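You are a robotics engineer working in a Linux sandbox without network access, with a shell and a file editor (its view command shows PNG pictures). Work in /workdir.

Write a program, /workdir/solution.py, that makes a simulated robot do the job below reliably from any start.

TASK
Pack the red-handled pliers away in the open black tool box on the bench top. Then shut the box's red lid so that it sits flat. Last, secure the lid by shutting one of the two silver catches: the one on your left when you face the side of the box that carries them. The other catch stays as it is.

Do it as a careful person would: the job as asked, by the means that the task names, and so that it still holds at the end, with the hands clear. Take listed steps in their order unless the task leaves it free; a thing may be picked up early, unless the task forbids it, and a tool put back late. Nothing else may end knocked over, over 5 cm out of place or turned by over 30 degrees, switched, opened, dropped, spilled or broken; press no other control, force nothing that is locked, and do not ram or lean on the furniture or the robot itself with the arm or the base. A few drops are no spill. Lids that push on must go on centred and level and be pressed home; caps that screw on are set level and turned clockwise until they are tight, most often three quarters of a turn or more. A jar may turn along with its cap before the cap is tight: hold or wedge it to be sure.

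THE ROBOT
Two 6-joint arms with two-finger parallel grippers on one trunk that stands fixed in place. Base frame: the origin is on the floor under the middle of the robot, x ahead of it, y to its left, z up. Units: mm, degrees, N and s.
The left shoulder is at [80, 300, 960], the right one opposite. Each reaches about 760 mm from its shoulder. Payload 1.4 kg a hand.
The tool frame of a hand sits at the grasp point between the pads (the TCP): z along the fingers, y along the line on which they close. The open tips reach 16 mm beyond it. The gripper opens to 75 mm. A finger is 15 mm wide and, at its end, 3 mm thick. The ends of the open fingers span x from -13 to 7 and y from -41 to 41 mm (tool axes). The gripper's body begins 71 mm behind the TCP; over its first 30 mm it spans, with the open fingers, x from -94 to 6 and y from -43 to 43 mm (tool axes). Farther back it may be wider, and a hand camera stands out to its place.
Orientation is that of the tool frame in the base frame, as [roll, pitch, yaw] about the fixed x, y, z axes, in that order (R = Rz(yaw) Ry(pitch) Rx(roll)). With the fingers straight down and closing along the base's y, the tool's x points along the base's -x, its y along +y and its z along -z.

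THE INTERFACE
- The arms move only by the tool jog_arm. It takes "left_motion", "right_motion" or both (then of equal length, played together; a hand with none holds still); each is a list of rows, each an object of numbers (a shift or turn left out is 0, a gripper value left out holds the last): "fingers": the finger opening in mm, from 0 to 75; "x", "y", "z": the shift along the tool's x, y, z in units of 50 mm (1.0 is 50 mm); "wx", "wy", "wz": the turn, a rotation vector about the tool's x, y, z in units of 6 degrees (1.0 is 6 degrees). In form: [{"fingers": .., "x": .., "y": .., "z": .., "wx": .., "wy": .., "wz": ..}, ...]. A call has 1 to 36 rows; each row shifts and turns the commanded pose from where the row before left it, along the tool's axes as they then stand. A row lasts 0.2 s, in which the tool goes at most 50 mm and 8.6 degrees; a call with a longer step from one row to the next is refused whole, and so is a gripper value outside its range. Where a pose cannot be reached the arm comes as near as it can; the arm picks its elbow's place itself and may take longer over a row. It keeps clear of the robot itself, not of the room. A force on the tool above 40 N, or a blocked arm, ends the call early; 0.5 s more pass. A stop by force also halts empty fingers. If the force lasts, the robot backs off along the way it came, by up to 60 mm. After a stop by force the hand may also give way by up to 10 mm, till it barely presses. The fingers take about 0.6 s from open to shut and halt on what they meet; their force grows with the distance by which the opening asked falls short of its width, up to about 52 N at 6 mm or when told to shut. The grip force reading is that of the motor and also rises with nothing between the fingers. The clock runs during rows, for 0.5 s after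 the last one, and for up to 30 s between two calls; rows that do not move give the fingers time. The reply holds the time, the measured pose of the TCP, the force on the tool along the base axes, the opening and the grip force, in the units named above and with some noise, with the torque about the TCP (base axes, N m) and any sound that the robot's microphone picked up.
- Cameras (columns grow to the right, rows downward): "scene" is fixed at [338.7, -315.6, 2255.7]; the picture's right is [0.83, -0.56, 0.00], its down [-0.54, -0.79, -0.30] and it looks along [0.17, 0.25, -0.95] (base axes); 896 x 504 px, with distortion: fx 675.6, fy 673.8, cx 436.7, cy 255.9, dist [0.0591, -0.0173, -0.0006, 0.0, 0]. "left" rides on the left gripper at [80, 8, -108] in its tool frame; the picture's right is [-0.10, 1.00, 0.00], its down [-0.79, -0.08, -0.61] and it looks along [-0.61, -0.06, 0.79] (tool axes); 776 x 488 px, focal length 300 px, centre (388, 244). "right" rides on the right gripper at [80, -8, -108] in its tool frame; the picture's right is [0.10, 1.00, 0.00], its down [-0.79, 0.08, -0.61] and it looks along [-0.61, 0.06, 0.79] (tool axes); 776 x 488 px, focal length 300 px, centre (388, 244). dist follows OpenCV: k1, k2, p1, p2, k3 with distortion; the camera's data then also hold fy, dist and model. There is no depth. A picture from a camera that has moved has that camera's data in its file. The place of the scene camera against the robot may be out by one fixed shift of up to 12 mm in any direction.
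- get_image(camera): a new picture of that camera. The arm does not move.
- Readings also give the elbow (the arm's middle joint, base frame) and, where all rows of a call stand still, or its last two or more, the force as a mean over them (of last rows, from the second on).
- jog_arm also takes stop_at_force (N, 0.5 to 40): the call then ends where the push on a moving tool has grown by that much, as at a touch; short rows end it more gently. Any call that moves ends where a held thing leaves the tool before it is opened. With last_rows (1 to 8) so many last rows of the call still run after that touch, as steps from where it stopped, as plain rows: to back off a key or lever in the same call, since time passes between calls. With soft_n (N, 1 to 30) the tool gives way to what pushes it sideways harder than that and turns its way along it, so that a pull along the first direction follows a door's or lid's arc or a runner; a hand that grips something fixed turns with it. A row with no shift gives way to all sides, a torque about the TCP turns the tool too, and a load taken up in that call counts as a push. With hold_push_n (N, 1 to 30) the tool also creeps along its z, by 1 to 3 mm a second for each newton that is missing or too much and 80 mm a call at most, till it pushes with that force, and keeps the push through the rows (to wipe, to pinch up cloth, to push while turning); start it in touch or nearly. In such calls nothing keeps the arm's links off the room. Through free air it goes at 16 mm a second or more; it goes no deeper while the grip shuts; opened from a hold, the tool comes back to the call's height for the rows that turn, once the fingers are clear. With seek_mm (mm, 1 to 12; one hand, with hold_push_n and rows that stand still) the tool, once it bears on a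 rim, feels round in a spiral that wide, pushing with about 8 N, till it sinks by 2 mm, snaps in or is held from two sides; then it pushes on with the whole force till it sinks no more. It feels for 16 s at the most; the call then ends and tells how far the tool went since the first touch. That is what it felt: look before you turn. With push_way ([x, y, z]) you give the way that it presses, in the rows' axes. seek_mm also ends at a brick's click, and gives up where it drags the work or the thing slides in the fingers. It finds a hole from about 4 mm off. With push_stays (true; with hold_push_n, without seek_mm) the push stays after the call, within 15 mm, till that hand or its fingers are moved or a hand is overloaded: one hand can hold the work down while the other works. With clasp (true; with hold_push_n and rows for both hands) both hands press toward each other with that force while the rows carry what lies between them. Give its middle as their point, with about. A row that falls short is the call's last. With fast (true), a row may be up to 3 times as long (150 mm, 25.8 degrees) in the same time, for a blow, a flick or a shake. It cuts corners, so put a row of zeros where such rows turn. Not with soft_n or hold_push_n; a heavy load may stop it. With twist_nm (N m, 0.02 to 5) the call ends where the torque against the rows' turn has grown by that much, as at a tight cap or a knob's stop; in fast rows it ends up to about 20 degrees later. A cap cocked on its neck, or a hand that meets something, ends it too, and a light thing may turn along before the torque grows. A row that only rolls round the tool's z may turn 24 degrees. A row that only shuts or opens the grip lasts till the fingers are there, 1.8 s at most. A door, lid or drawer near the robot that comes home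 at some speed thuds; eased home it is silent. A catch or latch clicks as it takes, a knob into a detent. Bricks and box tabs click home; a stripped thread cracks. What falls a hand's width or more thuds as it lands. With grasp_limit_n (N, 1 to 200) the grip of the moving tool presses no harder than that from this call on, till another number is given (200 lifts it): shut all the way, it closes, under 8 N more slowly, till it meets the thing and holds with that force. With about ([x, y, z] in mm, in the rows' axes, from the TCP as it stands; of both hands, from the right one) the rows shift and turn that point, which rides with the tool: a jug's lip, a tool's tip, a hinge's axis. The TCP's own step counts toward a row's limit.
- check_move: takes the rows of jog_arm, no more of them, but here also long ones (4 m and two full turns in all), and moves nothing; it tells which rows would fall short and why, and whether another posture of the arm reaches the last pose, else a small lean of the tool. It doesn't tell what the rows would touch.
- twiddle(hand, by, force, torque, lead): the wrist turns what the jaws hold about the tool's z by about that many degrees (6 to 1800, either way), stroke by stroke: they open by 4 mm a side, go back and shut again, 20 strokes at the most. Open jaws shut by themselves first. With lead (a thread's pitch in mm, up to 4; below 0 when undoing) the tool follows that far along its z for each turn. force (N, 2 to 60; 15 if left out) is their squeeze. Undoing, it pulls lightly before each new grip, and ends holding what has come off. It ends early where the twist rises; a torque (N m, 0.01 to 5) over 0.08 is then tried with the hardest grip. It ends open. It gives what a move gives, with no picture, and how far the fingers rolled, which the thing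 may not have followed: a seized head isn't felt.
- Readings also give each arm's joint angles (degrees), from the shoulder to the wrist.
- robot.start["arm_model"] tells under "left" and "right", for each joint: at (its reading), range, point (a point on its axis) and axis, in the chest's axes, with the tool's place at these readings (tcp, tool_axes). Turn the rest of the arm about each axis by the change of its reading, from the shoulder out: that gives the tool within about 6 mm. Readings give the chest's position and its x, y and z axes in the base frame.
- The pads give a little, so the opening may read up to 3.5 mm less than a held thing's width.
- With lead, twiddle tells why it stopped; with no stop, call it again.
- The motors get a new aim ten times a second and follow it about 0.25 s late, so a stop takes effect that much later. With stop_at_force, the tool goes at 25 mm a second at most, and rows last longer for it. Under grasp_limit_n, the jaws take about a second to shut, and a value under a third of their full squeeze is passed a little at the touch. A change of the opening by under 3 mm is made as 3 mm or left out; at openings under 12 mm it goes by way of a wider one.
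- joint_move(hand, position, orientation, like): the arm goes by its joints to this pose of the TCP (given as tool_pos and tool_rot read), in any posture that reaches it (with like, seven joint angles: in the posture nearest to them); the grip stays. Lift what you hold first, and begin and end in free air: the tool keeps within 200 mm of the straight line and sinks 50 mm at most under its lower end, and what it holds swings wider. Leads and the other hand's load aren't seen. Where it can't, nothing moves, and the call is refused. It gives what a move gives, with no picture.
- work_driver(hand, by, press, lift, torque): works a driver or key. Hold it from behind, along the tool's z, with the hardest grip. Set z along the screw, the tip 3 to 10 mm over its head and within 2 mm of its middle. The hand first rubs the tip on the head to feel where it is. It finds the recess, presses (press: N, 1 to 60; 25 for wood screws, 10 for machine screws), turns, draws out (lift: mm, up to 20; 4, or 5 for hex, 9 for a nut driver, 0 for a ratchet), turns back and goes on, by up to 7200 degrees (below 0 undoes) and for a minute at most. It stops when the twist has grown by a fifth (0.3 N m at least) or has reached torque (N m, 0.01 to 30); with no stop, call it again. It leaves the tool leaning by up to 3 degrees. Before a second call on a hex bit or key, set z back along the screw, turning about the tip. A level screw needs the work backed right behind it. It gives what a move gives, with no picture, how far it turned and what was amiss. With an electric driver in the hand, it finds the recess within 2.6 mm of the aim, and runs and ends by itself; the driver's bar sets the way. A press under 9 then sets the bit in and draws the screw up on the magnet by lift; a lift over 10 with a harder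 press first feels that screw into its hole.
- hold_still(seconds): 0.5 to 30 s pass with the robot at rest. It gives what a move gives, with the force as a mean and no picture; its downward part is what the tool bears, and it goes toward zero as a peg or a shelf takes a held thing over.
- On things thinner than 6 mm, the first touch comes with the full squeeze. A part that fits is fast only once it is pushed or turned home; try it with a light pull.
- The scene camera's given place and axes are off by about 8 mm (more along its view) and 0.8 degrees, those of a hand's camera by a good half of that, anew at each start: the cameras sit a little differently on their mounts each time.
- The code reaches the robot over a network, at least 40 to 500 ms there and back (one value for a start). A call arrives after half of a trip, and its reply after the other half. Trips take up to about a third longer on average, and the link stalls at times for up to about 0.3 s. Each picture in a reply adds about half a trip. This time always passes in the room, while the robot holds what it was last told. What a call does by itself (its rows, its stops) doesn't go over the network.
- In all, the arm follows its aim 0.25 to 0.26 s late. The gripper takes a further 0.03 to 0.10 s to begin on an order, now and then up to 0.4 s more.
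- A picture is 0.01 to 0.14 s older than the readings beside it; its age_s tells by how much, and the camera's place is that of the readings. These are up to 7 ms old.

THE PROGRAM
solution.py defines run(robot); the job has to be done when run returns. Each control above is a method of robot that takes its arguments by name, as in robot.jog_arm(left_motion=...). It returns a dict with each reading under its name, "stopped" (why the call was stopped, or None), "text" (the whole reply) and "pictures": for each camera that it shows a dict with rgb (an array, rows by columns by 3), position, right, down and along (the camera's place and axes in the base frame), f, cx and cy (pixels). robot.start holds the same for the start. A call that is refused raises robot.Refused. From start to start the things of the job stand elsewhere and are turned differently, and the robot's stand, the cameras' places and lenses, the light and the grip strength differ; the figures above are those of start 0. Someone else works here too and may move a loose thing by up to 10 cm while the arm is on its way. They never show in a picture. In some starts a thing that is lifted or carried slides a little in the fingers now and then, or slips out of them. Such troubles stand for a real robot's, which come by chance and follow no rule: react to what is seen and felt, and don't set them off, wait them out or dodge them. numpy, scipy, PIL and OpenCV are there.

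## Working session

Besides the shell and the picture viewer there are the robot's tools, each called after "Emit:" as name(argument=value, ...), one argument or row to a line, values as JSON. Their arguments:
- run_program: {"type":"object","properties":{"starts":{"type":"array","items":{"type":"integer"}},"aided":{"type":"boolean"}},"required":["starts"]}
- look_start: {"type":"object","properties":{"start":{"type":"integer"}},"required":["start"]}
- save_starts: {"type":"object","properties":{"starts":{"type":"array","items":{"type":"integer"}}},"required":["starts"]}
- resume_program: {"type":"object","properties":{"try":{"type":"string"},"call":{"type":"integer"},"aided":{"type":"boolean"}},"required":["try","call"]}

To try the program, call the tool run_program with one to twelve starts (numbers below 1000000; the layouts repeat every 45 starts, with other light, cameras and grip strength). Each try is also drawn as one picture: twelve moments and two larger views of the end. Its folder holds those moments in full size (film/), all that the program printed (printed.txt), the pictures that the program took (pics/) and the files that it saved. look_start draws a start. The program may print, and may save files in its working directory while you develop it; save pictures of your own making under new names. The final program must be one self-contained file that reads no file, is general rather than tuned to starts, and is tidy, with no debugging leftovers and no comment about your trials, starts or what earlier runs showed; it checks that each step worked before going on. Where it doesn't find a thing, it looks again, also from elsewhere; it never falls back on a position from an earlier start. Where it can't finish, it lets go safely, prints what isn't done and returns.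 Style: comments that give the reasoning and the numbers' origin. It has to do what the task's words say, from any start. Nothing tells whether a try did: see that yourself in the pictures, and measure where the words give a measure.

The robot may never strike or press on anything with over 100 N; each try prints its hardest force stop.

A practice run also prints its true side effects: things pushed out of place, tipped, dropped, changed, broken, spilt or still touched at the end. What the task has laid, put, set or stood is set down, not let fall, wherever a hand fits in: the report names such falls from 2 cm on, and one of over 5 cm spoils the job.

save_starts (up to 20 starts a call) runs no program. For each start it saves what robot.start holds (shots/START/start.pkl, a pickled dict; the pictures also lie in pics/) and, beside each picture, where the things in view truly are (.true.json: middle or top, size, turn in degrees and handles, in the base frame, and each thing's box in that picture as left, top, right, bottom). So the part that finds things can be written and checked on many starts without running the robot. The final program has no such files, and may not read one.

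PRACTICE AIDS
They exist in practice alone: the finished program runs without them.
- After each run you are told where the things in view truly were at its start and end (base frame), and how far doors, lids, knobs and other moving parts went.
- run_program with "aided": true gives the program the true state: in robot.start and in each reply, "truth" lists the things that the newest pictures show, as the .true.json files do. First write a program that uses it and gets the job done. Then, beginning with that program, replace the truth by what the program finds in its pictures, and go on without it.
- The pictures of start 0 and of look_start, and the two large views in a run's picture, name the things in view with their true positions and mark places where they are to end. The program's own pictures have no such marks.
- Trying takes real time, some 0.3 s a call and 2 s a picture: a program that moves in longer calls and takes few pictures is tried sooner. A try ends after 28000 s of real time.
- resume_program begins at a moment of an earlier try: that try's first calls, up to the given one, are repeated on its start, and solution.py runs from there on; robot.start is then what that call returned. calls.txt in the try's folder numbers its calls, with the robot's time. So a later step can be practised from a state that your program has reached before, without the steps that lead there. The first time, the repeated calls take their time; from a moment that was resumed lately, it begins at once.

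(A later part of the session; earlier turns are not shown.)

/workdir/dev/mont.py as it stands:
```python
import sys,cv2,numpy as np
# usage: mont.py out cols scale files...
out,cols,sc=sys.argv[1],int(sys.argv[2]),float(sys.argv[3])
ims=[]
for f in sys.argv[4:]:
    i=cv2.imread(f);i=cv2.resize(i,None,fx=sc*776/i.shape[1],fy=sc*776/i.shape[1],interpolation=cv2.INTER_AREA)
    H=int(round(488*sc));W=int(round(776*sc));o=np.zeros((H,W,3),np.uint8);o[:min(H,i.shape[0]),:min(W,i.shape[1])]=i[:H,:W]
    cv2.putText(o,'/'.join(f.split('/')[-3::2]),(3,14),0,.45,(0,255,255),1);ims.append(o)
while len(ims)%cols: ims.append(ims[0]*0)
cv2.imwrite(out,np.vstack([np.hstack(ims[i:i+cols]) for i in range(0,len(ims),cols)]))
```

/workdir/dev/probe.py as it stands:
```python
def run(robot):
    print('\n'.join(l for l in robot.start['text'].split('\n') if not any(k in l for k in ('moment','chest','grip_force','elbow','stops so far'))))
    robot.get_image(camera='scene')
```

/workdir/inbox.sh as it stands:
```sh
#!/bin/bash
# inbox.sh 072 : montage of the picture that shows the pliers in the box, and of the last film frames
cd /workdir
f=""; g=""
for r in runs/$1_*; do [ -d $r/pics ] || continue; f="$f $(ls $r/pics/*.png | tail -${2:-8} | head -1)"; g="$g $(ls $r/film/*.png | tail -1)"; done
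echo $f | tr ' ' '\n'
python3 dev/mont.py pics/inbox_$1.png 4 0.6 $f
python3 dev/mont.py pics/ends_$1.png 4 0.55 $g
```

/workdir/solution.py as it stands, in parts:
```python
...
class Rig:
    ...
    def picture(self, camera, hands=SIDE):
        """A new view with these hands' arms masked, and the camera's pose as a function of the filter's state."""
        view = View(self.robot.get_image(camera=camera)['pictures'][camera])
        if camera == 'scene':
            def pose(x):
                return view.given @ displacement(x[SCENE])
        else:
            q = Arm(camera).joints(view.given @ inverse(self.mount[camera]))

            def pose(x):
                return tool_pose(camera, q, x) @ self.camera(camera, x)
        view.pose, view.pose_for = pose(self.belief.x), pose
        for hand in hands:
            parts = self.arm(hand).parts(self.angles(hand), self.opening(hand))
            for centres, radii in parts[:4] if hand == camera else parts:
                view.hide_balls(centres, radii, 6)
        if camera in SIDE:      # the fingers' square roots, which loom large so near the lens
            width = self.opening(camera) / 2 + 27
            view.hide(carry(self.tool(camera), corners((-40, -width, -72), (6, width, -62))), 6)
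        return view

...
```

Emit:
run_program(
  starts=[3157,3055,3052,3035,3036,3037,3038,3039,3040,3041,3042,3046],
)

```text
start 3157: the program ran to its end; ended at 366 s after 138 calls; force stops 0; side effects: none; picture: runs/095_start3157/film.png
truly, at the start (base frame, mm): pliers middle [759.0, -294.0, 868.0], turned 150.0 degrees; tool box top [717.0, 66.0, 863.0], turned -9.0 degrees; tool box lid middle [746.0, 239.0, 1078.0], turned to 105.0 degrees (shut 0.0, open 105.0); tool box left catch middle [583.0, -57.0, 939.0], turned to 90.0 degrees (shut 0.0, open 90.0); rubber mallet middle [600.0, 400.0, 889.0], turned -80.0 degrees; oily hose clamp middle [630.0, -526.0, 866.0], turned 0.0 degrees; tool box middle [717.0, 66.0, 921.0], turned -9.0 degrees; oily hose clamp middle [630.0, -656.0, 866.0], turned 0.0 degrees
truly, at the end (base frame, mm): tool box lid middle [716.0, 62.0, 1026.0], turned to -0.0 degrees (shut 0.0, open 105.0); tool box left catch middle [587.0, -34.0, 986.0], turned to 0.0 degrees (shut 0.0, open 90.0); rubber mallet middle [600.0, 400.0, 889.0], turned -80.0 degrees; oily hose clamp middle [630.0, -526.0, 866.0], turned 0.0 degrees; vice screw bar middle [415.0, 750.0, 906.0], turned to -0.0 degrees (shut 0.0, open 200.0)
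truly, parts that move: tool box lid turns from 0 (shut) to 105 (open) degrees: 105 at the start, -0 to 105 on the way, -0 at the end; tool box left catch turns from 0 (shut) to 90 (open) degrees: 90 at the start, -0 to 90 on the way, 0 at the end; vice jaw slides from 0 (shut) to 80 (open) mm: -0 at the start, -0 to -0 on the way, -0 at the end; vice screw bar turns from 0 (shut) to 200 (open) degrees: -0 at the start, -0 to -0 on the way, -0 at the end; tool box right catch turns from 0 (shut) to 90 (open) degrees: 90 at the start, 90 to 90 on the way, 90 at the end; ultrasonic bath timer knob turns from 0 (shut) to 270 (open) degrees: 0 at the start, 0 to 0 on the way, 0 at the end; ultrasonic bath power button slides from 0 (shut) to 2 (open) mm: -0 at the start, -0 to -0 on the way, -0 at the end; spray bottle trigger turns from 0 (shut) to 20 (open) degrees: -0 at the start, -0 to -0 on the way, -0 at the end

start 3055: the program ran to its end; ended at 291 s after 113 calls; force stops 0; side effects: none; picture: runs/095_start3055/film.png
truly, at the start (base frame, mm): pliers middle [704.0, -338.0, 868.0], turned 49.0 degrees; tool box top [699.0, -54.0, 863.0], turned 17.0 degrees; tool box lid middle [647.0, 114.0, 1078.0], turned to 105.0 degrees (shut 0.0, open 105.0); tool box left catch middle [634.0, -224.0, 939.0], turned to 90.0 degrees (shut 0.0, open 90.0); rubber mallet middle [600.0, 450.0, 889.0], turned -80.0 degrees; oily hose clamp middle [630.0, -476.0, 866.0], turned 0.0 degrees; oily hose clamp middle [630.0, -606.0, 866.0], turned 0.0 degrees; tool box middle [699.0, -54.0, 921.0], turned 17.0 degrees; steel angle bracket middle [810.0, 350.0, 885.0], turned -70.0 degrees
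truly, at the end (base frame, mm): tool box lid middle [699.0, -57.0, 1026.0], turned to -0.0 degrees (shut 0.0, open 105.0); tool box left catch middle [625.0, -201.0, 986.0], turned to 0.0 degrees (shut 0.0, open 90.0); rubber mallet middle [600.0, 450.0, 889.0], turned -80.0 degrees; oily hose clamp middle [630.0, -476.0, 866.0], turned 0.0 degrees
truly, parts that move: tool box lid turns from 0 (shut) to 105 (open) degrees: 105 at the start, -0 to 105 on the way, -0 at the end; tool box left catch turns from 0 (shut) to 90 (open) degrees: 90 at the start, -0 to 90 on the way, 0 at the end; tool box right catch turns from 0 (shut) to 90 (open) degrees: 90 at the start, 90 to 90 on the way, 90 at the end; ultrasonic bath timer knob turns from 0 (shut) to 270 (open) degrees: 0 at the start, 0 to 0 on the way, 0 at the end; ultrasonic bath power button slides from 0 (shut) to 2 (open) mm: -0 at the start, -0 to -0 on the way, -0 at the end

start 3052: the program ran to its end; ended at 317 s after 117 calls; force stops 0; side effects: none; picture: runs/095_start3052/film.png
truly, at the start (base frame, mm): pliers middle [586.0, -267.0, 868.0], turned 111.0 degrees; tool box top [756.0, 46.0, 863.0], turned 10.0 degrees; tool box lid middle [726.0, 219.0, 1078.0], turned to 105.0 degrees (shut 0.0, open 105.0); tool box left catch middle [670.0, -114.0, 939.0], turned to 90.0 degrees (shut 0.0, open 90.0); rubber mallet middle [650.0, 450.0, 889.0], turned -80.0 degrees; oily hose clamp middle [680.0, -476.0, 866.0], turned 0.0 degrees; oily hose clamp middle [680.0, -606.0, 866.0], turned 0.0 degrees; tool box middle [756.0, 46.0, 921.0], turned 10.0 degrees
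truly, at the end (base frame, mm): tool box lid middle [757.0, 42.0, 1026.0], turned to -0.0 degrees (shut 0.0, open 105.0); tool box left catch middle [667.0, -92.0, 986.0], turned to 0.0 degrees (shut 0.0, open 90.0); rubber mallet middle [650.0, 450.0, 889.0], turned -80.0 degrees; oily hose clamp middle [680.0, -476.0, 866.0], turned 0.0 degrees
truly, parts that move: tool box lid turns from 0 (shut) to 105 (open) degrees: 105 at the start, -0 to 105 on the way, -0 at the end; tool box left catch turns from 0 (shut) to 90 (open) degrees: 90 at the start, -0 to 90 on the way, 0 at the end; tool box right catch turns from 0 (shut) to 90 (open) degrees: 90 at the start, 90 to 90 on the way, 90 at the end

start 3035: the program ran to its end; ended at 280 s after 104 calls; force stops 0; side effects: none; picture: runs/095_start3035/film.png
truly, at the start (base frame, mm): pliers middle [660.0, -310.0, 868.0], turned 19.0 degrees; tool box top [691.0, -36.0, 863.0], turned 18.0 degrees; tool box lid middle [637.0, 131.0, 1078.0], turned to 105.0 degrees (shut 0.0, open 105.0); tool box left catch middle [628.0, -206.0, 939.0], turned to 90.0 degrees (shut 0.0, open 90.0); rubber mallet middle [650.0, 350.0, 889.0], turned -80.0 degrees; tool box middle [691.0, -36.0, 921.0], turned 18.0 degrees; oily hose clamp middle [680.0, -576.0, 866.0], turned 0.0 degrees
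truly, at the end (base frame, mm): tool box lid middle [692.0, -39.0, 1026.0], turned to -0.0 degrees (shut 0.0, open 105.0); tool box left catch middle [621.0, -184.0, 986.0], turned to 0.0 degrees (shut 0.0, open 90.0); rubber mallet middle [650.0, 350.0, 889.0], turned -80.0 degrees
truly, parts that move: tool box lid turns from 0 (shut) to 105 (open) degrees: 105 at the start, -0 to 105 on the way, -0 at the end; tool box left catch turns from 0 (shut) to 90 (open) degrees: 90 at the start, -0 to 90 on the way, 0 at the end; tool box right catch turns from 0 (shut) to 90 (open) degrees: 90 at the start, 90 to 90 on the way, 90 at the end

start 3036: the program ran to its end; ended at 432 s after 158 calls; force stops 0; side effects: none; picture: runs/095_start3036/film.png
truly, at the start (base frame, mm): pliers middle [693.0, -345.0, 868.0], turned -146.0 degrees; tool box top [680.0, 99.0, 863.0], turned 21.0 degrees; tool box lid middle [617.0, 263.0, 1078.0], turned to 105.0 degrees (shut 0.0, open 105.0); tool box left catch middle [626.0, -74.0, 939.0], turned to 90.0 degrees (shut 0.0, open 90.0); oily hose clamp middle [680.0, -476.0, 866.0], turned 0.0 degrees; rubber mallet middle [650.0, 450.0, 889.0], turned -80.0 degrees; oily hose clamp middle [680.0, -606.0, 866.0], turned 0.0 degrees; tool box middle [680.0, 99.0, 921.0], turned 21.0 degrees
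truly, at the end (base frame, mm): tool box lid middle [682.0, 95.0, 1026.0], turned to -0.0 degrees (shut 0.0, open 105.0); tool box left catch middle [619.0, -54.0, 986.0], turned to 0.0 degrees (shut 0.0, open 90.0); rubber mallet middle [650.0, 450.0, 889.0], turned -80.0 degrees
truly, parts that move: tool box lid turns from 0 (shut) to 105 (open) degrees: 105 at the start, -0 to 105 on the way, -0 at the end; tool box left catch turns from 0 (shut) to 90 (open) degrees: 90 at the start, -0 to 90 on the way, 0 at the end; tool box right catch turns from 0 (shut) to 90 (open) degrees: 90 at the start, 90 to 90 on the way, 90 at the end; ultrasonic bath timer knob turns from 0 (shut) to 270 (open) degrees: 0 at the start, 0 to 0 on the way, 0 at the end

start 3037: the program ran to its end; ended at 332 s after 114 calls; force stops 0; side effects: none; picture: runs/095_start3037/film.png
truly, at the start (base frame, mm): pliers middle [670.0, -185.0, 868.0], turned -127.0 degrees; tool box top [707.0, 194.0, 863.0], turned 18.0 degrees; tool box lid middle [654.0, 361.0, 1078.0], turned to 105.0 degrees (shut 0.0, open 105.0); tool box left catch middle [643.0, 24.0, 939.0], turned to 90.0 degrees (shut 0.0, open 90.0); oily hose clamp middle [680.0, -376.0, 866.0], turned 0.0 degrees; oily hose clamp middle [680.0, -506.0, 866.0], turned 0.0 degrees; rubber mallet middle [650.0, 550.0, 889.0], turned -80.0 degrees; greasy bearing middle [600.0, -650.0, 866.0], turned 0.0 degrees; tool box middle [707.0, 194.0, 921.0], turned 18.0 degrees
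truly, at the end (base frame, mm): tool box lid middle [709.0, 188.0, 1026.0], turned to -0.0 degrees (shut 0.0, open 105.0); tool box left catch middle [639.0, 43.0, 986.0], turned to 0.0 degrees (shut 0.0, open 90.0); rubber mallet middle [650.0, 550.0, 889.0], turned -80.0 degrees
truly, parts that move: tool box lid turns from 0 (shut) to 105 (open) degrees: 105 at the start, -0 to 105 on the way, -0 at the end; tool box left catch turns from 0 (shut) to 90 (open) degrees: 90 at the start, 0 to 90 on the way, 0 at the end; tool box right catch turns from 0 (shut) to 90 (open) degrees: 90 at the start, 90 to 90 on the way, 90 at the end

start 3038: the program ran to its end; ended at 293 s after 112 calls; force stops 0; side effects: none; picture: runs/095_start3038/film.png
truly, at the start (base frame, mm): pliers middle [746.0, -262.0, 868.0], turned 169.0 degrees; tool box top [679.0, -35.0, 863.0], turned -4.0 degrees; tool box lid middle [691.0, 140.0, 1078.0], turned to 105.0 degrees (shut 0.0, open 105.0); tool box left catch middle [558.0, -170.0, 939.0], turned to 90.0 degrees (shut 0.0, open 90.0); rubber mallet middle [600.0, 500.0, 889.0], turned -80.0 degrees; oily hose clamp middle [630.0, -426.0, 866.0], turned 0.0 degrees; oily hose clamp middle [630.0, -556.0, 866.0], turned 0.0 degrees; tool box middle [679.0, -35.0, 921.0], turned -4.0 degrees; tool box right catch middle [781.0, -185.0, 939.0], turned to 90.0 degrees (shut 0.0, open 90.0); steel angle bracket middle [810.0, 350.0, 885.0], turned -70.0 degrees; greasy bearing middle [550.0, -700.0, 866.0], turned 0.0 degrees
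truly, at the end (base frame, mm): tool box lid middle [679.0, -41.0, 1026.0], turned to -0.0 degrees (shut 0.0, open 105.0); tool box left catch middle [561.0, -150.0, 986.0], turned to 0.0 degrees (shut 0.0, open 90.0); rubber mallet middle [600.0, 500.0, 889.0], turned -80.0 degrees; oily hose clamp middle [630.0, -426.0, 866.0], turned 0.0 degrees; oily hose clamp middle [630.0, -556.0, 866.0], turned 0.0 degrees
truly, parts that move: tool box lid turns from 0 (shut) to 105 (open) degrees: 105 at the start, -0 to 105 on the way, -0 at the end; tool box left catch turns from 0 (shut) to 90 (open) degrees: 90 at the start, -0 to 90 on the way, 0 at the end; tool box right catch turns from 0 (shut) to 90 (open) degrees: 90 at the start, 90 to 90 on the way, 90 at the end; ultrasonic bath timer knob turns from 0 (shut) to 270 (open) degrees: 0 at the start, 0 to 0 on the way, 0 at the end; ultrasonic bath power button slides from 0 (shut) to 2 (open) mm: -0 at the start, -0 to -0 on the way, -0 at the end; spray bottle trigger turns from 0 (shut) to 20 (open) degrees: -0 at the start, -0 to -0 on the way, -0 at the end

start 3039: the program ran to its end; ended at 308 s after 116 calls; force stops 0; side effects: none; picture: runs/095_start3039/film.png
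truly, at the start (base frame, mm): pliers middle [737.0, -442.0, 868.0], turned 87.0 degrees; tool box top [684.0, -38.0, 863.0], turned 5.0 degrees; tool box lid middle [670.0, 137.0, 1078.0], turned to 105.0 degrees (shut 0.0, open 105.0); tool box left catch middle [584.0, -189.0, 939.0], turned to 90.0 degrees (shut 0.0, open 90.0); rubber mallet middle [600.0, 450.0, 889.0], turned -80.0 degrees; greasy bearing middle [550.0, -750.0, 866.0], turned 0.0 degrees; oily hose clamp middle [630.0, -606.0, 866.0], turned 0.0 degrees; oily hose clamp middle [630.0, -476.0, 866.0], turned 0.0 degrees; greasy bearing middle [550.0, -810.0, 866.0], turned 0.0 degrees; tool box middle [684.0, -38.0, 921.0], turned 5.0 degrees
truly, at the end (base frame, mm): tool box lid middle [684.0, -42.0, 1026.0], turned to -0.0 degrees (shut 0.0, open 105.0); tool box left catch middle [582.0, -167.0, 986.0], turned to 0.0 degrees (shut 0.0, open 90.0); rubber mallet middle [600.0, 450.0, 889.0], turned -80.0 degrees; oily hose clamp middle [630.0, -476.0, 866.0], turned 0.0 degrees
truly, parts that move: tool box lid turns from 0 (shut) to 105 (open) degrees: 105 at the start, -0 to 105 on the way, -0 at the end; tool box left catch turns from 0 (shut) to 90 (open) degrees: 90 at the start, -0 to 90 on the way, 0 at the end; tool box right catch turns from 0 (shut) to 90 (open) degrees: 90 at the start, 90 to 90 on the way, 90 at the end; ultrasonic bath timer knob turns from 0 (shut) to 270 (open) degrees: 0 at the start, 0 to 0 on the way, 0 at the end; ultrasonic bath power button slides from 0 (shut) to 2 (open) mm: -0 at the start, -0 to -0 on the way, -0 at the end; spray bottle trigger turns from 0 (shut) to 20 (open) degrees: -0 at the start, -0 to -0 on the way, -0 at the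 end

start 3040: the program ran to its end; ended at 298 s after 102 calls; force stops 1, the hardest at 40 N; side effects: none; picture: runs/095_start3040/film.png
truly, at the start (base frame, mm): pliers middle [584.0, -216.0, 868.0], turned 120.0 degrees; tool box top [701.0, 96.0, 863.0], turned 21.0 degrees; tool box lid middle [639.0, 260.0, 1078.0], turned to 105.0 degrees (shut 0.0, open 105.0); tool box left catch middle [646.0, -77.0, 939.0], turned to 90.0 degrees (shut 0.0, open 90.0); rubber mallet middle [600.0, 500.0, 889.0], turned -80.0 degrees; oily hose clamp middle [630.0, -426.0, 866.0], turned 0.0 degrees; oily hose clamp middle [630.0, -556.0, 866.0], turned 0.0 degrees; tool box middle [701.0, 96.0, 921.0], turned 21.0 degrees; steel angle bracket middle [810.0, 393.0, 885.0], turned -70.0 degrees; greasy bearing middle [550.0, -700.0, 866.0], turned 0.0 degrees
truly, at the end (base frame, mm): tool box lid middle [703.0, 92.0, 1026.0], turned to -0.0 degrees (shut 0.0, open 105.0); tool box left catch middle [639.0, -57.0, 986.0], turned to 0.0 degrees (shut 0.0, open 90.0); rubber mallet middle [600.0, 500.0, 889.0], turned -80.0 degrees; oily hose clamp middle [630.0, -426.0, 866.0], turned 0.0 degrees; oily hose clamp middle [630.0, -556.0, 866.0], turned 0.0 degrees
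truly, parts that move: tool box lid turns from 0 (shut) to 105 (open) degrees: 105 at the start, -0 to 105 on the way, -0 at the end; tool box left catch turns from 0 (shut) to 90 (open) degrees: 90 at the start, -0 to 90 on the way, 0 at the end; tool box right catch turns from 0 (shut) to 90 (open) degrees: 90 at the start, 90 to 90 on the way, 90 at the end

start 3041: the program ran to its end; ended at 268 s after 93 calls; force stops 0; side effects: none; picture: runs/095_start3041/film.png
truly, at the start (base frame, mm): pliers middle [640.0, -294.0, 868.0], turned 38.0 degrees; tool box top [682.0, 5.0, 863.0], turned -17.0 degrees; tool box lid middle [733.0, 173.0, 1078.0], turned to 105.0 degrees (shut 0.0, open 105.0); tool box left catch middle [533.0, -100.0, 939.0], turned to 90.0 degrees (shut 0.0, open 90.0); rubber mallet middle [650.0, 450.0, 889.0], turned -80.0 degrees; oily hose clamp middle [680.0, -476.0, 866.0], turned 0.0 degrees; tool box right catch middle [748.0, -164.0, 939.0], turned to 90.0 degrees (shut 0.0, open 90.0); tool box middle [682.0, 5.0, 921.0], turned -17.0 degrees; oily hose clamp middle [680.0, -606.0, 866.0], turned 0.0 degrees
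truly, at the end (base frame, mm): tool box lid middle [681.0, 2.0, 1026.0], turned to -0.0 degrees (shut 0.0, open 105.0); tool box left catch middle [540.0, -77.0, 986.0], turned to 0.0 degrees (shut 0.0, open 90.0); rubber mallet middle [650.0, 450.0, 889.0], turned -80.0 degrees
truly, parts that move: tool box lid turns from 0 (shut) to 105 (open) degrees: 105 at the start, -0 to 105 on the way, -0 at the end; tool box left catch turns from 0 (shut) to 90 (open) degrees: 90 at the start, -0 to 90 on the way, 0 at the end; tool box right catch turns from 0 (shut) to 90 (open) degrees: 90 at the start, 90 to 90 on the way, 90 at the end

start 3042: the program ran to its end; ended at 391 s after 139 calls; force stops 0; side effects: none; picture: runs/095_start3042/film.png
truly, at the start (base frame, mm): pliers middle [684.0, -181.0, 868.0], turned -75.0 degrees; tool box top [685.0, 169.0, 863.0], turned -8.0 degrees; tool box lid middle [710.0, 343.0, 1078.0], turned to 105.0 degrees (shut 0.0, open 105.0); tool box left catch middle [554.0, 43.0, 939.0], turned to 90.0 degrees (shut 0.0, open 90.0); oily hose clamp middle [630.0, -426.0, 866.0], turned 0.0 degrees; rubber mallet middle [600.0, 500.0, 889.0], turned -80.0 degrees; oily hose clamp middle [630.0, -556.0, 866.0], turned 0.0 degrees; tool box middle [685.0, 169.0, 921.0], turned -8.0 degrees
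truly, at the end (base frame, mm): tool box lid middle [686.0, 165.0, 1026.0], turned to -0.0 degrees (shut 0.0, open 105.0); tool box left catch middle [558.0, 66.0, 986.0], turned to 0.0 degrees (shut 0.0, open 90.0); rubber mallet middle [600.0, 500.0, 889.0], turned -80.0 degrees; oily hose clamp middle [630.0, -426.0, 866.0], turned 0.0 degrees; oily hose clamp middle [630.0, -556.0, 866.0], turned 0.0 degrees
truly, parts that move: tool box lid turns from 0 (shut) to 105 (open) degrees: 105 at the start, -0 to 105 on the way, -0 at the end; tool box left catch turns from 0 (shut) to 90 (open) degrees: 90 at the start, -0 to 90 on the way, 0 at the end; tool box right catch turns from 0 (shut) to 90 (open) degrees: 90 at the start, 90 to 90 on the way, 90 at the end; ultrasonic bath timer knob turns from 0 (shut) to 270 (open) degrees: 0 at the start, 0 to 0 on the way, 0 at the end

start 3046: the program ran to its end; ended at 279 s after 99 calls; force stops 0; side effects: none; picture: runs/095_start3046/film.png
truly, at the start (base frame, mm): pliers middle [588.0, -278.0, 868.0], turned 142.0 degrees; tool box top [702.0, 121.0, 863.0], turned 33.0 degrees; tool box lid middle [607.0, 269.0, 1078.0], turned to 105.0 degrees (shut 0.0, open 105.0); tool box left catch middle [685.0, -60.0, 939.0], turned to 90.0 degrees (shut 0.0, open 90.0); rubber mallet middle [650.0, 500.0, 889.0], turned -80.0 degrees; oily hose clamp middle [680.0, -556.0, 866.0], turned 0.0 degrees; tool box middle [702.0, 121.0, 921.0], turned 33.0 degrees
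truly, at the end (base frame, mm): tool box lid middle [699.0, 113.0, 1026.0], turned to -0.0 degrees (shut 0.0, open 105.0); tool box left catch middle [667.0, -45.0, 986.0], turned to 0.0 degrees (shut 0.0, open 90.0); rubber mallet middle [650.0, 500.0, 889.0], turned -80.0 degrees
truly, parts that move: tool box lid turns from 0 (shut) to 105 (open) degrees: 105 at the start, -0 to 105 on the way, -0 at the end; tool box left catch turns from 0 (shut) to 90 (open) degrees: 90 at the start, -0 to 90 on the way, 0 at the end; ultrasonic bath timer knob turns from 0 (shut) to 270 (open) degrees: 0 at the start, 0 to 0 on the way, 0 at the end; tool box right catch turns from 0 (shut) to 90 (open) degrees: 90 at the start, 90 to 90 on the way, 90 at the end
```

```bash
cd /workdir; ./inbox.sh 095; cat runs/095_*/printed.txt; for r in runs/095_*; do echo "$r joint_moves: $(grep joint_move $r/calls.txt | awk '{printf "%s ",$1}') | pics: $(ls $r/pics/*.png | tail -n +4 | sed -e 's/.*\///' -e 's/.png//' -e 's/_left/L/;s/_right/R/;s/_scene/S/' | tail -n +10 | tr '\n' ' ')"; done; sed -n '25,102p' runs/095_start3040/calls.txt | sed -e 's/jog_arm/j/;s/get_image/IMG/;s/ s / /' | tr '\n' ';'; md5sum solution.py old/final_095.py
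```

```text
runs/095_start3035/pics/069_right.png
runs/095_start3036/pics/145_left.png
runs/095_start3037/pics/092_left.png
runs/095_start3038/pics/087_right.png
runs/095_start3039/pics/092_right.png
runs/095_start3040/pics/074_right.png
runs/095_start3041/pics/067_right.png
runs/095_start3042/pics/127_left.png
runs/095_start3046/pics/067_right.png
runs/095_start3052/pics/095_left.png
runs/095_start3055/pics/085_right.png
runs/095_start3157/pics/122_left.png
runs/095_start3035 joint_moves:  | pics: 033R 037R 050R 051R 069R 073L 074L 078L 098L 099L 102L 108R 
runs/095_start3036 joint_moves: 69 83  | pics: 033R 037R 040R 055R 067R 078R 082R 095R 098R 110L 113L 126L 127L 128S 145L 147L 148L 151L 165L 166L 170L 175R 
runs/095_start3037 joint_moves: 111 113  | pics: 033R 037R 040R 044R 056L 059L 071L 072L 092L 094L 095L 099L 112L 113L 117L 123R 
runs/095_start3038 joint_moves:  | pics: 034R 038R 041R 056R 060R 069R 070R 087R 091L 092L 095L 113L 114L 118L 124R 
runs/095_start3039 joint_moves: 113 115  | pics: 033R 049R 061R 065R 074R 075R 092R 095L 096L 100L 114L 115L 119L 125R 
runs/095_start3040 joint_moves: 99 101  | pics: 034R 038R 041R 045R 055R 056R 057S 074R 078L 079L 083L 098L 099L 103L 108R 
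runs/095_start3041 joint_moves: 90 92  | pics: 033R 037R 047R 048R 067R 071L 072L 076L 090L 091L 094L 100R 
runs/095_start3042 joint_moves:  | pics: 031R 034R 037S 040R 059R 072R 075R 092L 094L 108L 109L 127L 130L 131L 134L 147L 148L 152L 157R 
runs/095_start3046 joint_moves: 96 98  | pics: 032R 037R 048R 049R 067R 071L 072L 076L 091L 092L 096L 102R 
runs/095_start3052 joint_moves: 114 116  | pics: 031R 035R 054L 057L 060L 063L 077L 078L 095L 098L 099L 102L 115L 116L 119L 126R 
runs/095_start3055 joint_moves: 110 112  | pics: 034R 052R 056R 065R 066R 085R 089L 090L 093L 109L 110L 114L 119R 
runs/095_start3157 joint_moves: 135 137  | pics: 033R 047R 059R 071R 075R 089L 091L 105L 106L 122L 124L 125L 129L 142L 143L 146L 153R 
25 84.3 j;26 90.9 j;27 91.1 IMG;28 98.9 j;29 99.1 IMG;30 105.7 j;31 110.5 j;32 110.8 IMG;33 116.0 j;34 118.6 j;35 120.3 j;36 122.4 j;37 125.3 j;38 134.6 j;39 134.8 IMG;40 136.8 IMG;41 137.2 IMG;42 139.3 j;43 141.4 j;44 143.5 j;45 145.7 j;46 147.8 j;47 150.0 j;48 152.0 j;49 154.8 j;50 156.1 j;51 157.8 j;52 161.0 j;53 166.4 j;54 170.8 j;55 171.1 IMG;56 177.1 j;57 182.9 j;58 183.2 IMG;59 183.7 IMG;60 186.7 j;61 192.0 j;62 192.2 IMG;63 194.4 j;64 196.6 j;65 199.5 j;66 205.2 j;67 207.4 j;68 210.8 j;69 212.3 j;70 214.1 j;71 216.8 j;72 222.6 j;73 225.2 j;74 225.4 IMG;75 226.0 IMG;76 229.8 j;77 237.0 j;78 237.2 IMG;79 239.6 j;80 241.8 j;81 244.4 j;82 248.3 j;83 248.6 IMG;84 251.6 j;85 255.8 j;86 257.9 j;87 259.8 j;88 263.0 j;89 265.3 j;90 268.2 j;91 270.2 j;92 273.7 j;93 277.3 j;94 279.1 j;95 280.7 j;96 283.2 j;97 284.8 j;98 287.3 j;99 288.3 joint_move;100 293.2 j;101 294.2 joint_move;102 298.3 j;e1ca2520436b58c4c671dfb245ca2f26  solution.py
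e1ca2520436b58c4c671dfb245ca2f26  old/final_095.py
```

View /workdir/pics/inbox_095.png

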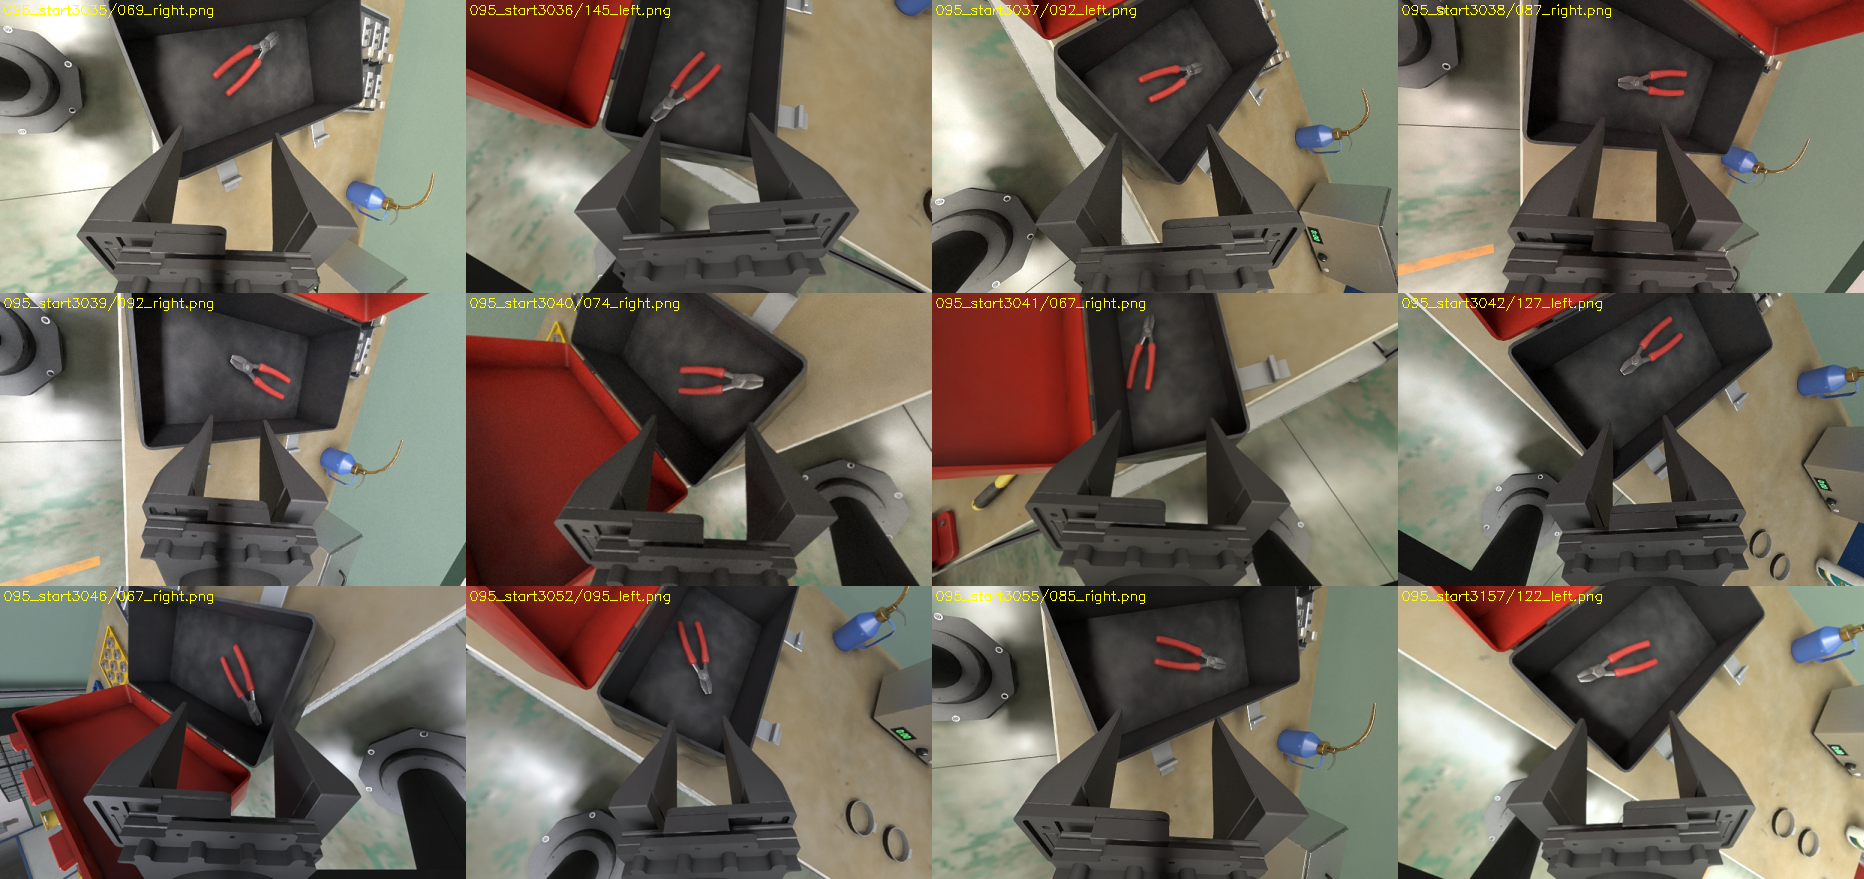

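View /workdir/pics/ends_095.png

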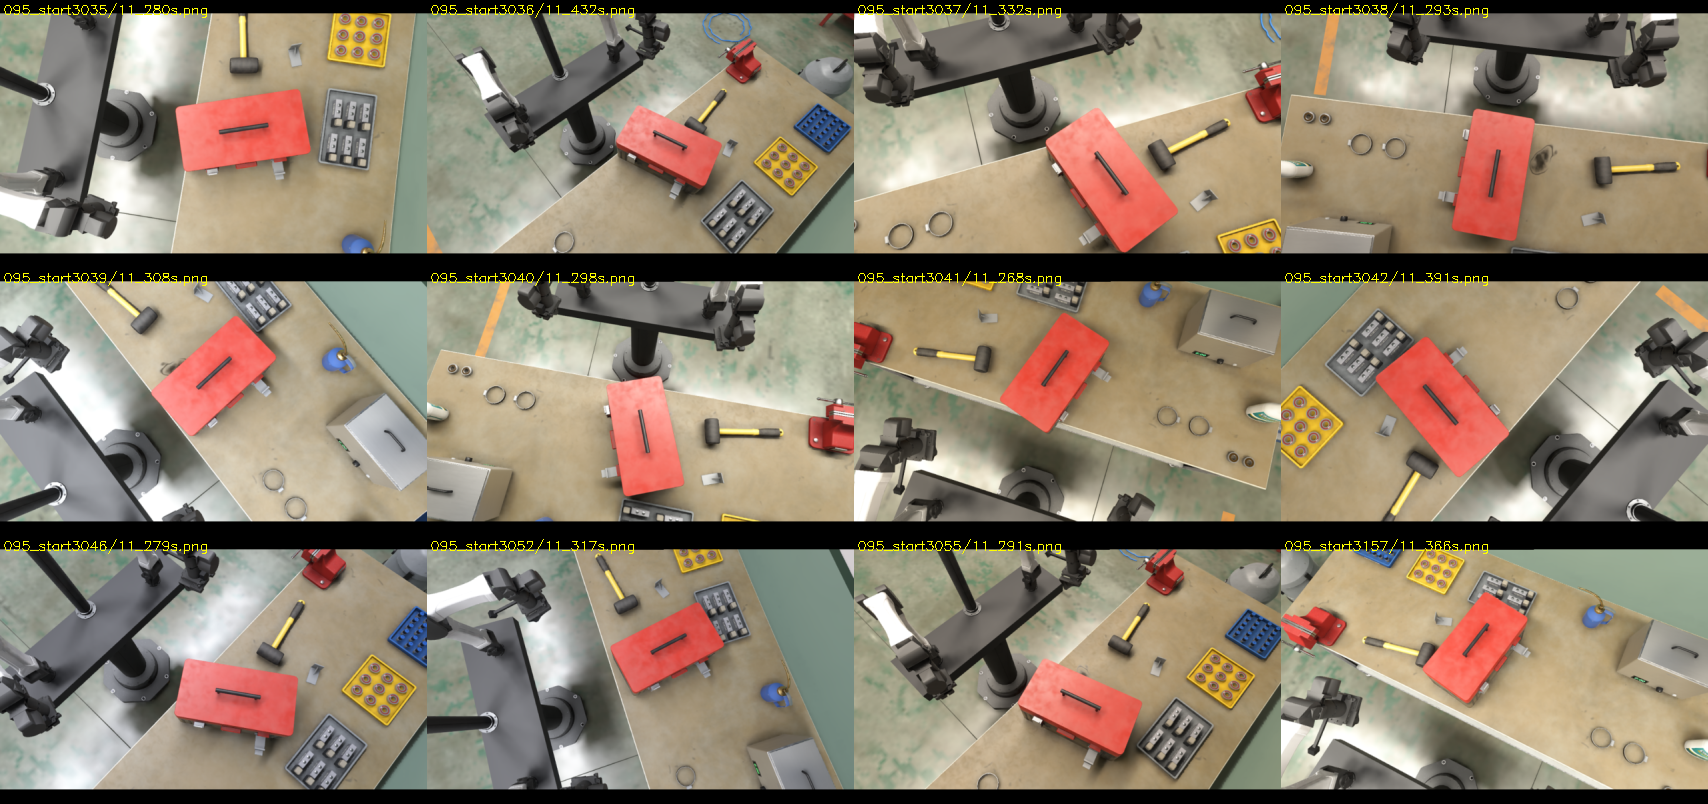

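View /workdir/runs/095_start3036/film.png

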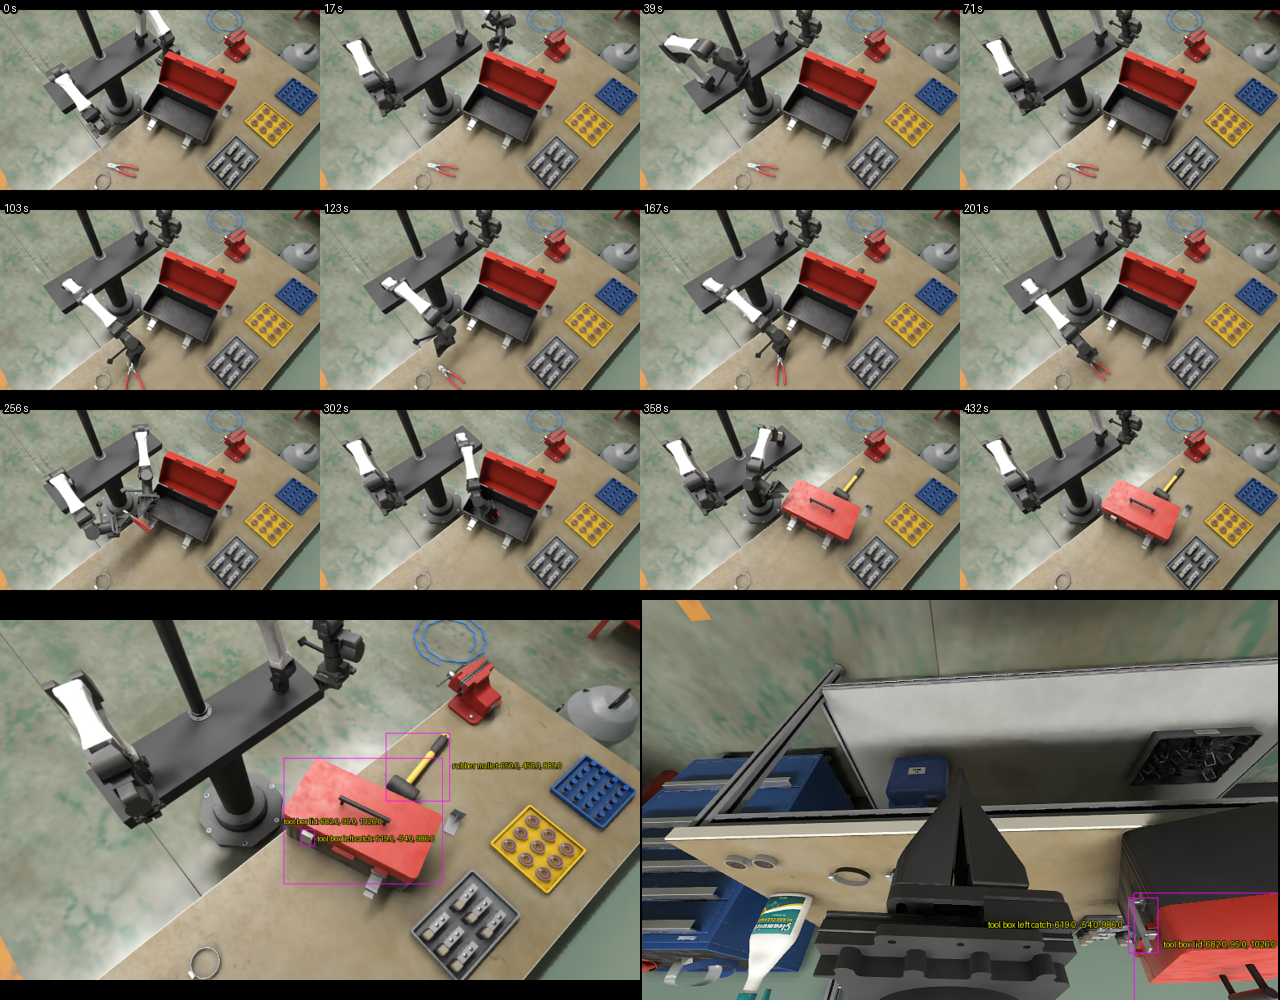

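```bash
cd /workdir; cp dev/probe.py solution.py; sed -n '60,72p' runs/095_start3036/calls.txt | tr '\n' ';'
```

```text
60 190.5 s jog_arm;61 190.7 s get_image;62 192.5 s jog_arm;63 194.7 s jog_arm;64 196.4 s jog_arm;65 197.8 s jog_arm;66 200.7 s jog_arm;67 203.5 s jog_arm;68 206.0 s jog_arm;69 206.8 s joint_move;70 209.7 s jog_arm;71 215.6 s jog_arm;72 215.7 s get_image;
```

Emit:
resume_program(
  try="095_start3036",
  call=68,
)

```text
start 3036: the program ran to its end; ended at 206 s after 1 calls; force stops 0; side effects: pliers was dropped, not set down; pliers was let fall 5 cm into its place; picture: runs/096_start3036/film.png
truly, at the start (base frame, mm): pliers middle [693.0, -345.0, 868.0], turned -146.0 degrees; tool box top [680.0, 99.0, 863.0], turned 21.0 degrees; tool box lid middle [617.0, 263.0, 1078.0], turned to 105.0 degrees (shut 0.0, open 105.0); tool box left catch middle [626.0, -74.0, 939.0], turned to 90.0 degrees (shut 0.0, open 90.0); oily hose clamp middle [680.0, -476.0, 866.0], turned 0.0 degrees; rubber mallet middle [650.0, 450.0, 889.0], turned -80.0 degrees; oily hose clamp middle [680.0, -606.0, 866.0], turned 0.0 degrees; tool box middle [680.0, 99.0, 921.0], turned 21.0 degrees
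truly, at the end (base frame, mm): pliers middle [707.0, -213.0, 868.0], turned -161.0 degrees; tool box top [680.0, 99.0, 863.0], turned 21.0 degrees; tool box lid middle [617.0, 263.0, 1078.0], turned to 105.0 degrees (shut 0.0, open 105.0); tool box left catch middle [626.0, -74.0, 939.0], turned to 90.0 degrees (shut 0.0, open 90.0); tool box right catch middle [836.0, 6.0, 939.0], turned to 90.0 degrees (shut 0.0, open 90.0); oily hose clamp middle [680.0, -476.0, 866.0], turned 0.0 degrees; tool box middle [680.0, 99.0, 921.0], turned 21.0 degrees; oily hose clamp middle [680.0, -606.0, 866.0], turned 0.0 degrees; rubber mallet middle [650.0, 450.0, 889.0], turned -80.0 degrees
truly, parts that move: tool box lid turns from 0 (shut) to 105 (open) degrees: 105 at the start, 105 to 105 on the way, 105 at the end; tool box left catch turns from 0 (shut) to 90 (open) degrees: 90 at the start, 90 to 90 on the way, 90 at the end; tool box right catch turns from 0 (shut) to 90 (open) degrees: 90 at the start, 90 to 90 on the way, 90 at the end
clock: 206.0
left_tool_pos: [258.4, 338.3, 1006.7]
left_tool_rot: [178.5, 6.2, -169.8]
left_wrist_force: [0.2, -0.1, 0.1]
left_width: 75.0
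left_joint angles: [-9.7, -11.0, 0.0, 107.7, 77.2, 91.6, 0.5]
right_tool_pos: [680.2, -224.7, 987.9]
right_tool_rot: [139.4, 44.4, 160.3]
right_wrist_force: [1.4, 0.6, 0.0]
right_width: 0.0
right_joint angles: [-0.8, 49.3, 0.0, 49.6, 28.3, 63.6, 14.9]
right joints allow a turn about the tool's z of: [100.0, -130.0]
stopped in row 7 (right hand): the held thing left the tool; the commanded pose is now the measured one
```

Emit:
resume_program(
  try="095_start3040",
  call=53,
)

```text
start 3040: the program ran to its end; ended at 167 s after 1 calls; force stops 0; side effects: none; picture: runs/097_start3040/film.png
truly, at the start (base frame, mm): pliers middle [584.0, -216.0, 868.0], turned 120.0 degrees; tool box top [701.0, 96.0, 863.0], turned 21.0 degrees; tool box lid middle [639.0, 260.0, 1078.0], turned to 105.0 degrees (shut 0.0, open 105.0); tool box left catch middle [646.0, -77.0, 939.0], turned to 90.0 degrees (shut 0.0, open 90.0); rubber mallet middle [600.0, 500.0, 889.0], turned -80.0 degrees; oily hose clamp middle [630.0, -426.0, 866.0], turned 0.0 degrees; oily hose clamp middle [630.0, -556.0, 866.0], turned 0.0 degrees; tool box middle [701.0, 96.0, 921.0], turned 21.0 degrees; steel angle bracket middle [810.0, 393.0, 885.0], turned -70.0 degrees; greasy bearing middle [550.0, -700.0, 866.0], turned 0.0 degrees
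truly, at the end (base frame, mm): pliers middle [630.0, 60.0, 872.0], turned -125.0 degrees; tool box top [701.0, 96.0, 863.0], turned 21.0 degrees; tool box lid middle [639.0, 260.0, 1078.0], turned to 105.0 degrees (shut 0.0, open 105.0); tool box left catch middle [646.0, -77.0, 939.0], turned to 90.0 degrees (shut 0.0, open 90.0); tool box middle [701.0, 96.0, 921.0], turned 21.0 degrees; tool box right catch middle [856.0, 2.0, 939.0], turned to 90.0 degrees (shut 0.0, open 90.0); rubber mallet middle [600.0, 500.0, 889.0], turned -80.0 degrees; solenoid valve middle [979.0, 122.0, 891.0], turned -91.0 degrees; steel angle bracket middle [810.0, 393.0, 885.0], turned -70.0 degrees; solenoid valve middle [982.0, 248.0, 891.0], turned -89.0 degrees; solenoid valve middle [1030.0, 123.0, 891.0], turned -90.0 degrees
truly, parts that move: tool box lid turns from 0 (shut) to 105 (open) degrees: 105 at the start, 105 to 105 on the way, 105 at the end; tool box left catch turns from 0 (shut) to 90 (open) degrees: 90 at the start, 90 to 90 on the way, 90 at the end; tool box right catch turns from 0 (shut) to 90 (open) degrees: 90 at the start, 90 to 90 on the way, 90 at the end
clock: 166.4
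left_tool_pos: [272.0, 340.1, 1008.3]
left_tool_rot: [-179.8, 10.1, -169.3]
left_wrist_force: [0.6, 0.2, 0.2]
left_width: 75.0
left_joint angles: [-10.9, -11.6, 0.0, 107.6, 73.9, 89.7, -0.2]
right_tool_pos: [644.3, 102.9, 1104.0]
right_tool_rot: [-98.2, 67.2, -58.8]
right_wrist_force: [2.8, 0.9, 0.3]
right_width: 72.0
right_joint angles: [35.1, 49.3, 0.0, 48.5, -4.7, 86.3, -22.8]
right joints allow a turn about the tool's z of: [140.0, -90.0]
```

Emit:
resume_program(
  try="095_start3040",
  call=96,
)

```text
start 3040: the program ran to its end; ended at 284 s after 1 calls; force stops 1, the hardest at 40 N; side effects: tool box lid is still touched; picture: runs/098_start3040/film.png
truly, at the start (base frame, mm): pliers middle [584.0, -216.0, 868.0], turned 120.0 degrees; tool box top [701.0, 96.0, 863.0], turned 21.0 degrees; tool box lid middle [639.0, 260.0, 1078.0], turned to 105.0 degrees (shut 0.0, open 105.0); tool box left catch middle [646.0, -77.0, 939.0], turned to 90.0 degrees (shut 0.0, open 90.0); rubber mallet middle [600.0, 500.0, 889.0], turned -80.0 degrees; oily hose clamp middle [630.0, -426.0, 866.0], turned 0.0 degrees; oily hose clamp middle [630.0, -556.0, 866.0], turned 0.0 degrees; tool box middle [701.0, 96.0, 921.0], turned 21.0 degrees; steel angle bracket middle [810.0, 393.0, 885.0], turned -70.0 degrees; greasy bearing middle [550.0, -700.0, 866.0], turned 0.0 degrees
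truly, at the end (base frame, mm): tool box lid middle [703.0, 92.0, 1026.0], turned to -0.0 degrees (shut 0.0, open 105.0); tool box left catch middle [639.0, -57.0, 986.0], turned to 0.0 degrees (shut 0.0, open 90.0); tool box middle [701.0, 95.0, 921.0], turned 21.0 degrees; tool box right catch middle [857.0, 1.0, 939.0], turned to 90.0 degrees (shut 0.0, open 90.0); rubber mallet middle [600.0, 500.0, 889.0], turned -80.0 degrees; oily hose clamp middle [630.0, -426.0, 866.0], turned 0.0 degrees; steel angle bracket middle [810.0, 393.0, 885.0], turned -70.0 degrees; solenoid valve middle [979.0, 122.0, 891.0], turned -91.0 degrees
truly, parts that move: tool box lid turns from 0 (shut) to 105 (open) degrees: 105 at the start, -0 to 105 on the way, -0 at the end; tool box left catch turns from 0 (shut) to 90 (open) degrees: 90 at the start, -0 to 90 on the way, 0 at the end; tool box right catch turns from 0 (shut) to 90 (open) degrees: 90 at the start, 90 to 90 on the way, 90 at the end
clock: 283.2
left_tool_pos: [559.4, 147.7, 1032.6]
left_tool_rot: [-128.5, 7.5, -150.3]
left_wrist_force: [-0.2, 1.6, 1.5]
left_width: 49.7
left_joint angles: [3.0, 33.1, 0.0, 66.7, 41.8, 52.1, 42.8]
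right_tool_pos: [625.4, -119.8, 1005.3]
right_tool_rot: [86.8, 17.8, 168.9]
right_wrist_force: [6.4, 0.0, -0.6]
right_width: 0.0
right_joint angles: [0.8, 67.6, 0.0, 52.5, -45.6, 11.3, 87.5]
right joints allow a turn about the tool's z of: [30.0, -200.0]
```

```bash
cd /workdir; cp old/final_095.py solution.py; md5sum solution.py runs/095_start3040/solution.py
```

```text
e1ca2520436b58c4c671dfb245ca2f26  solution.py
e1ca2520436b58c4c671dfb245ca2f26  runs/095_start3040/solution.py
```

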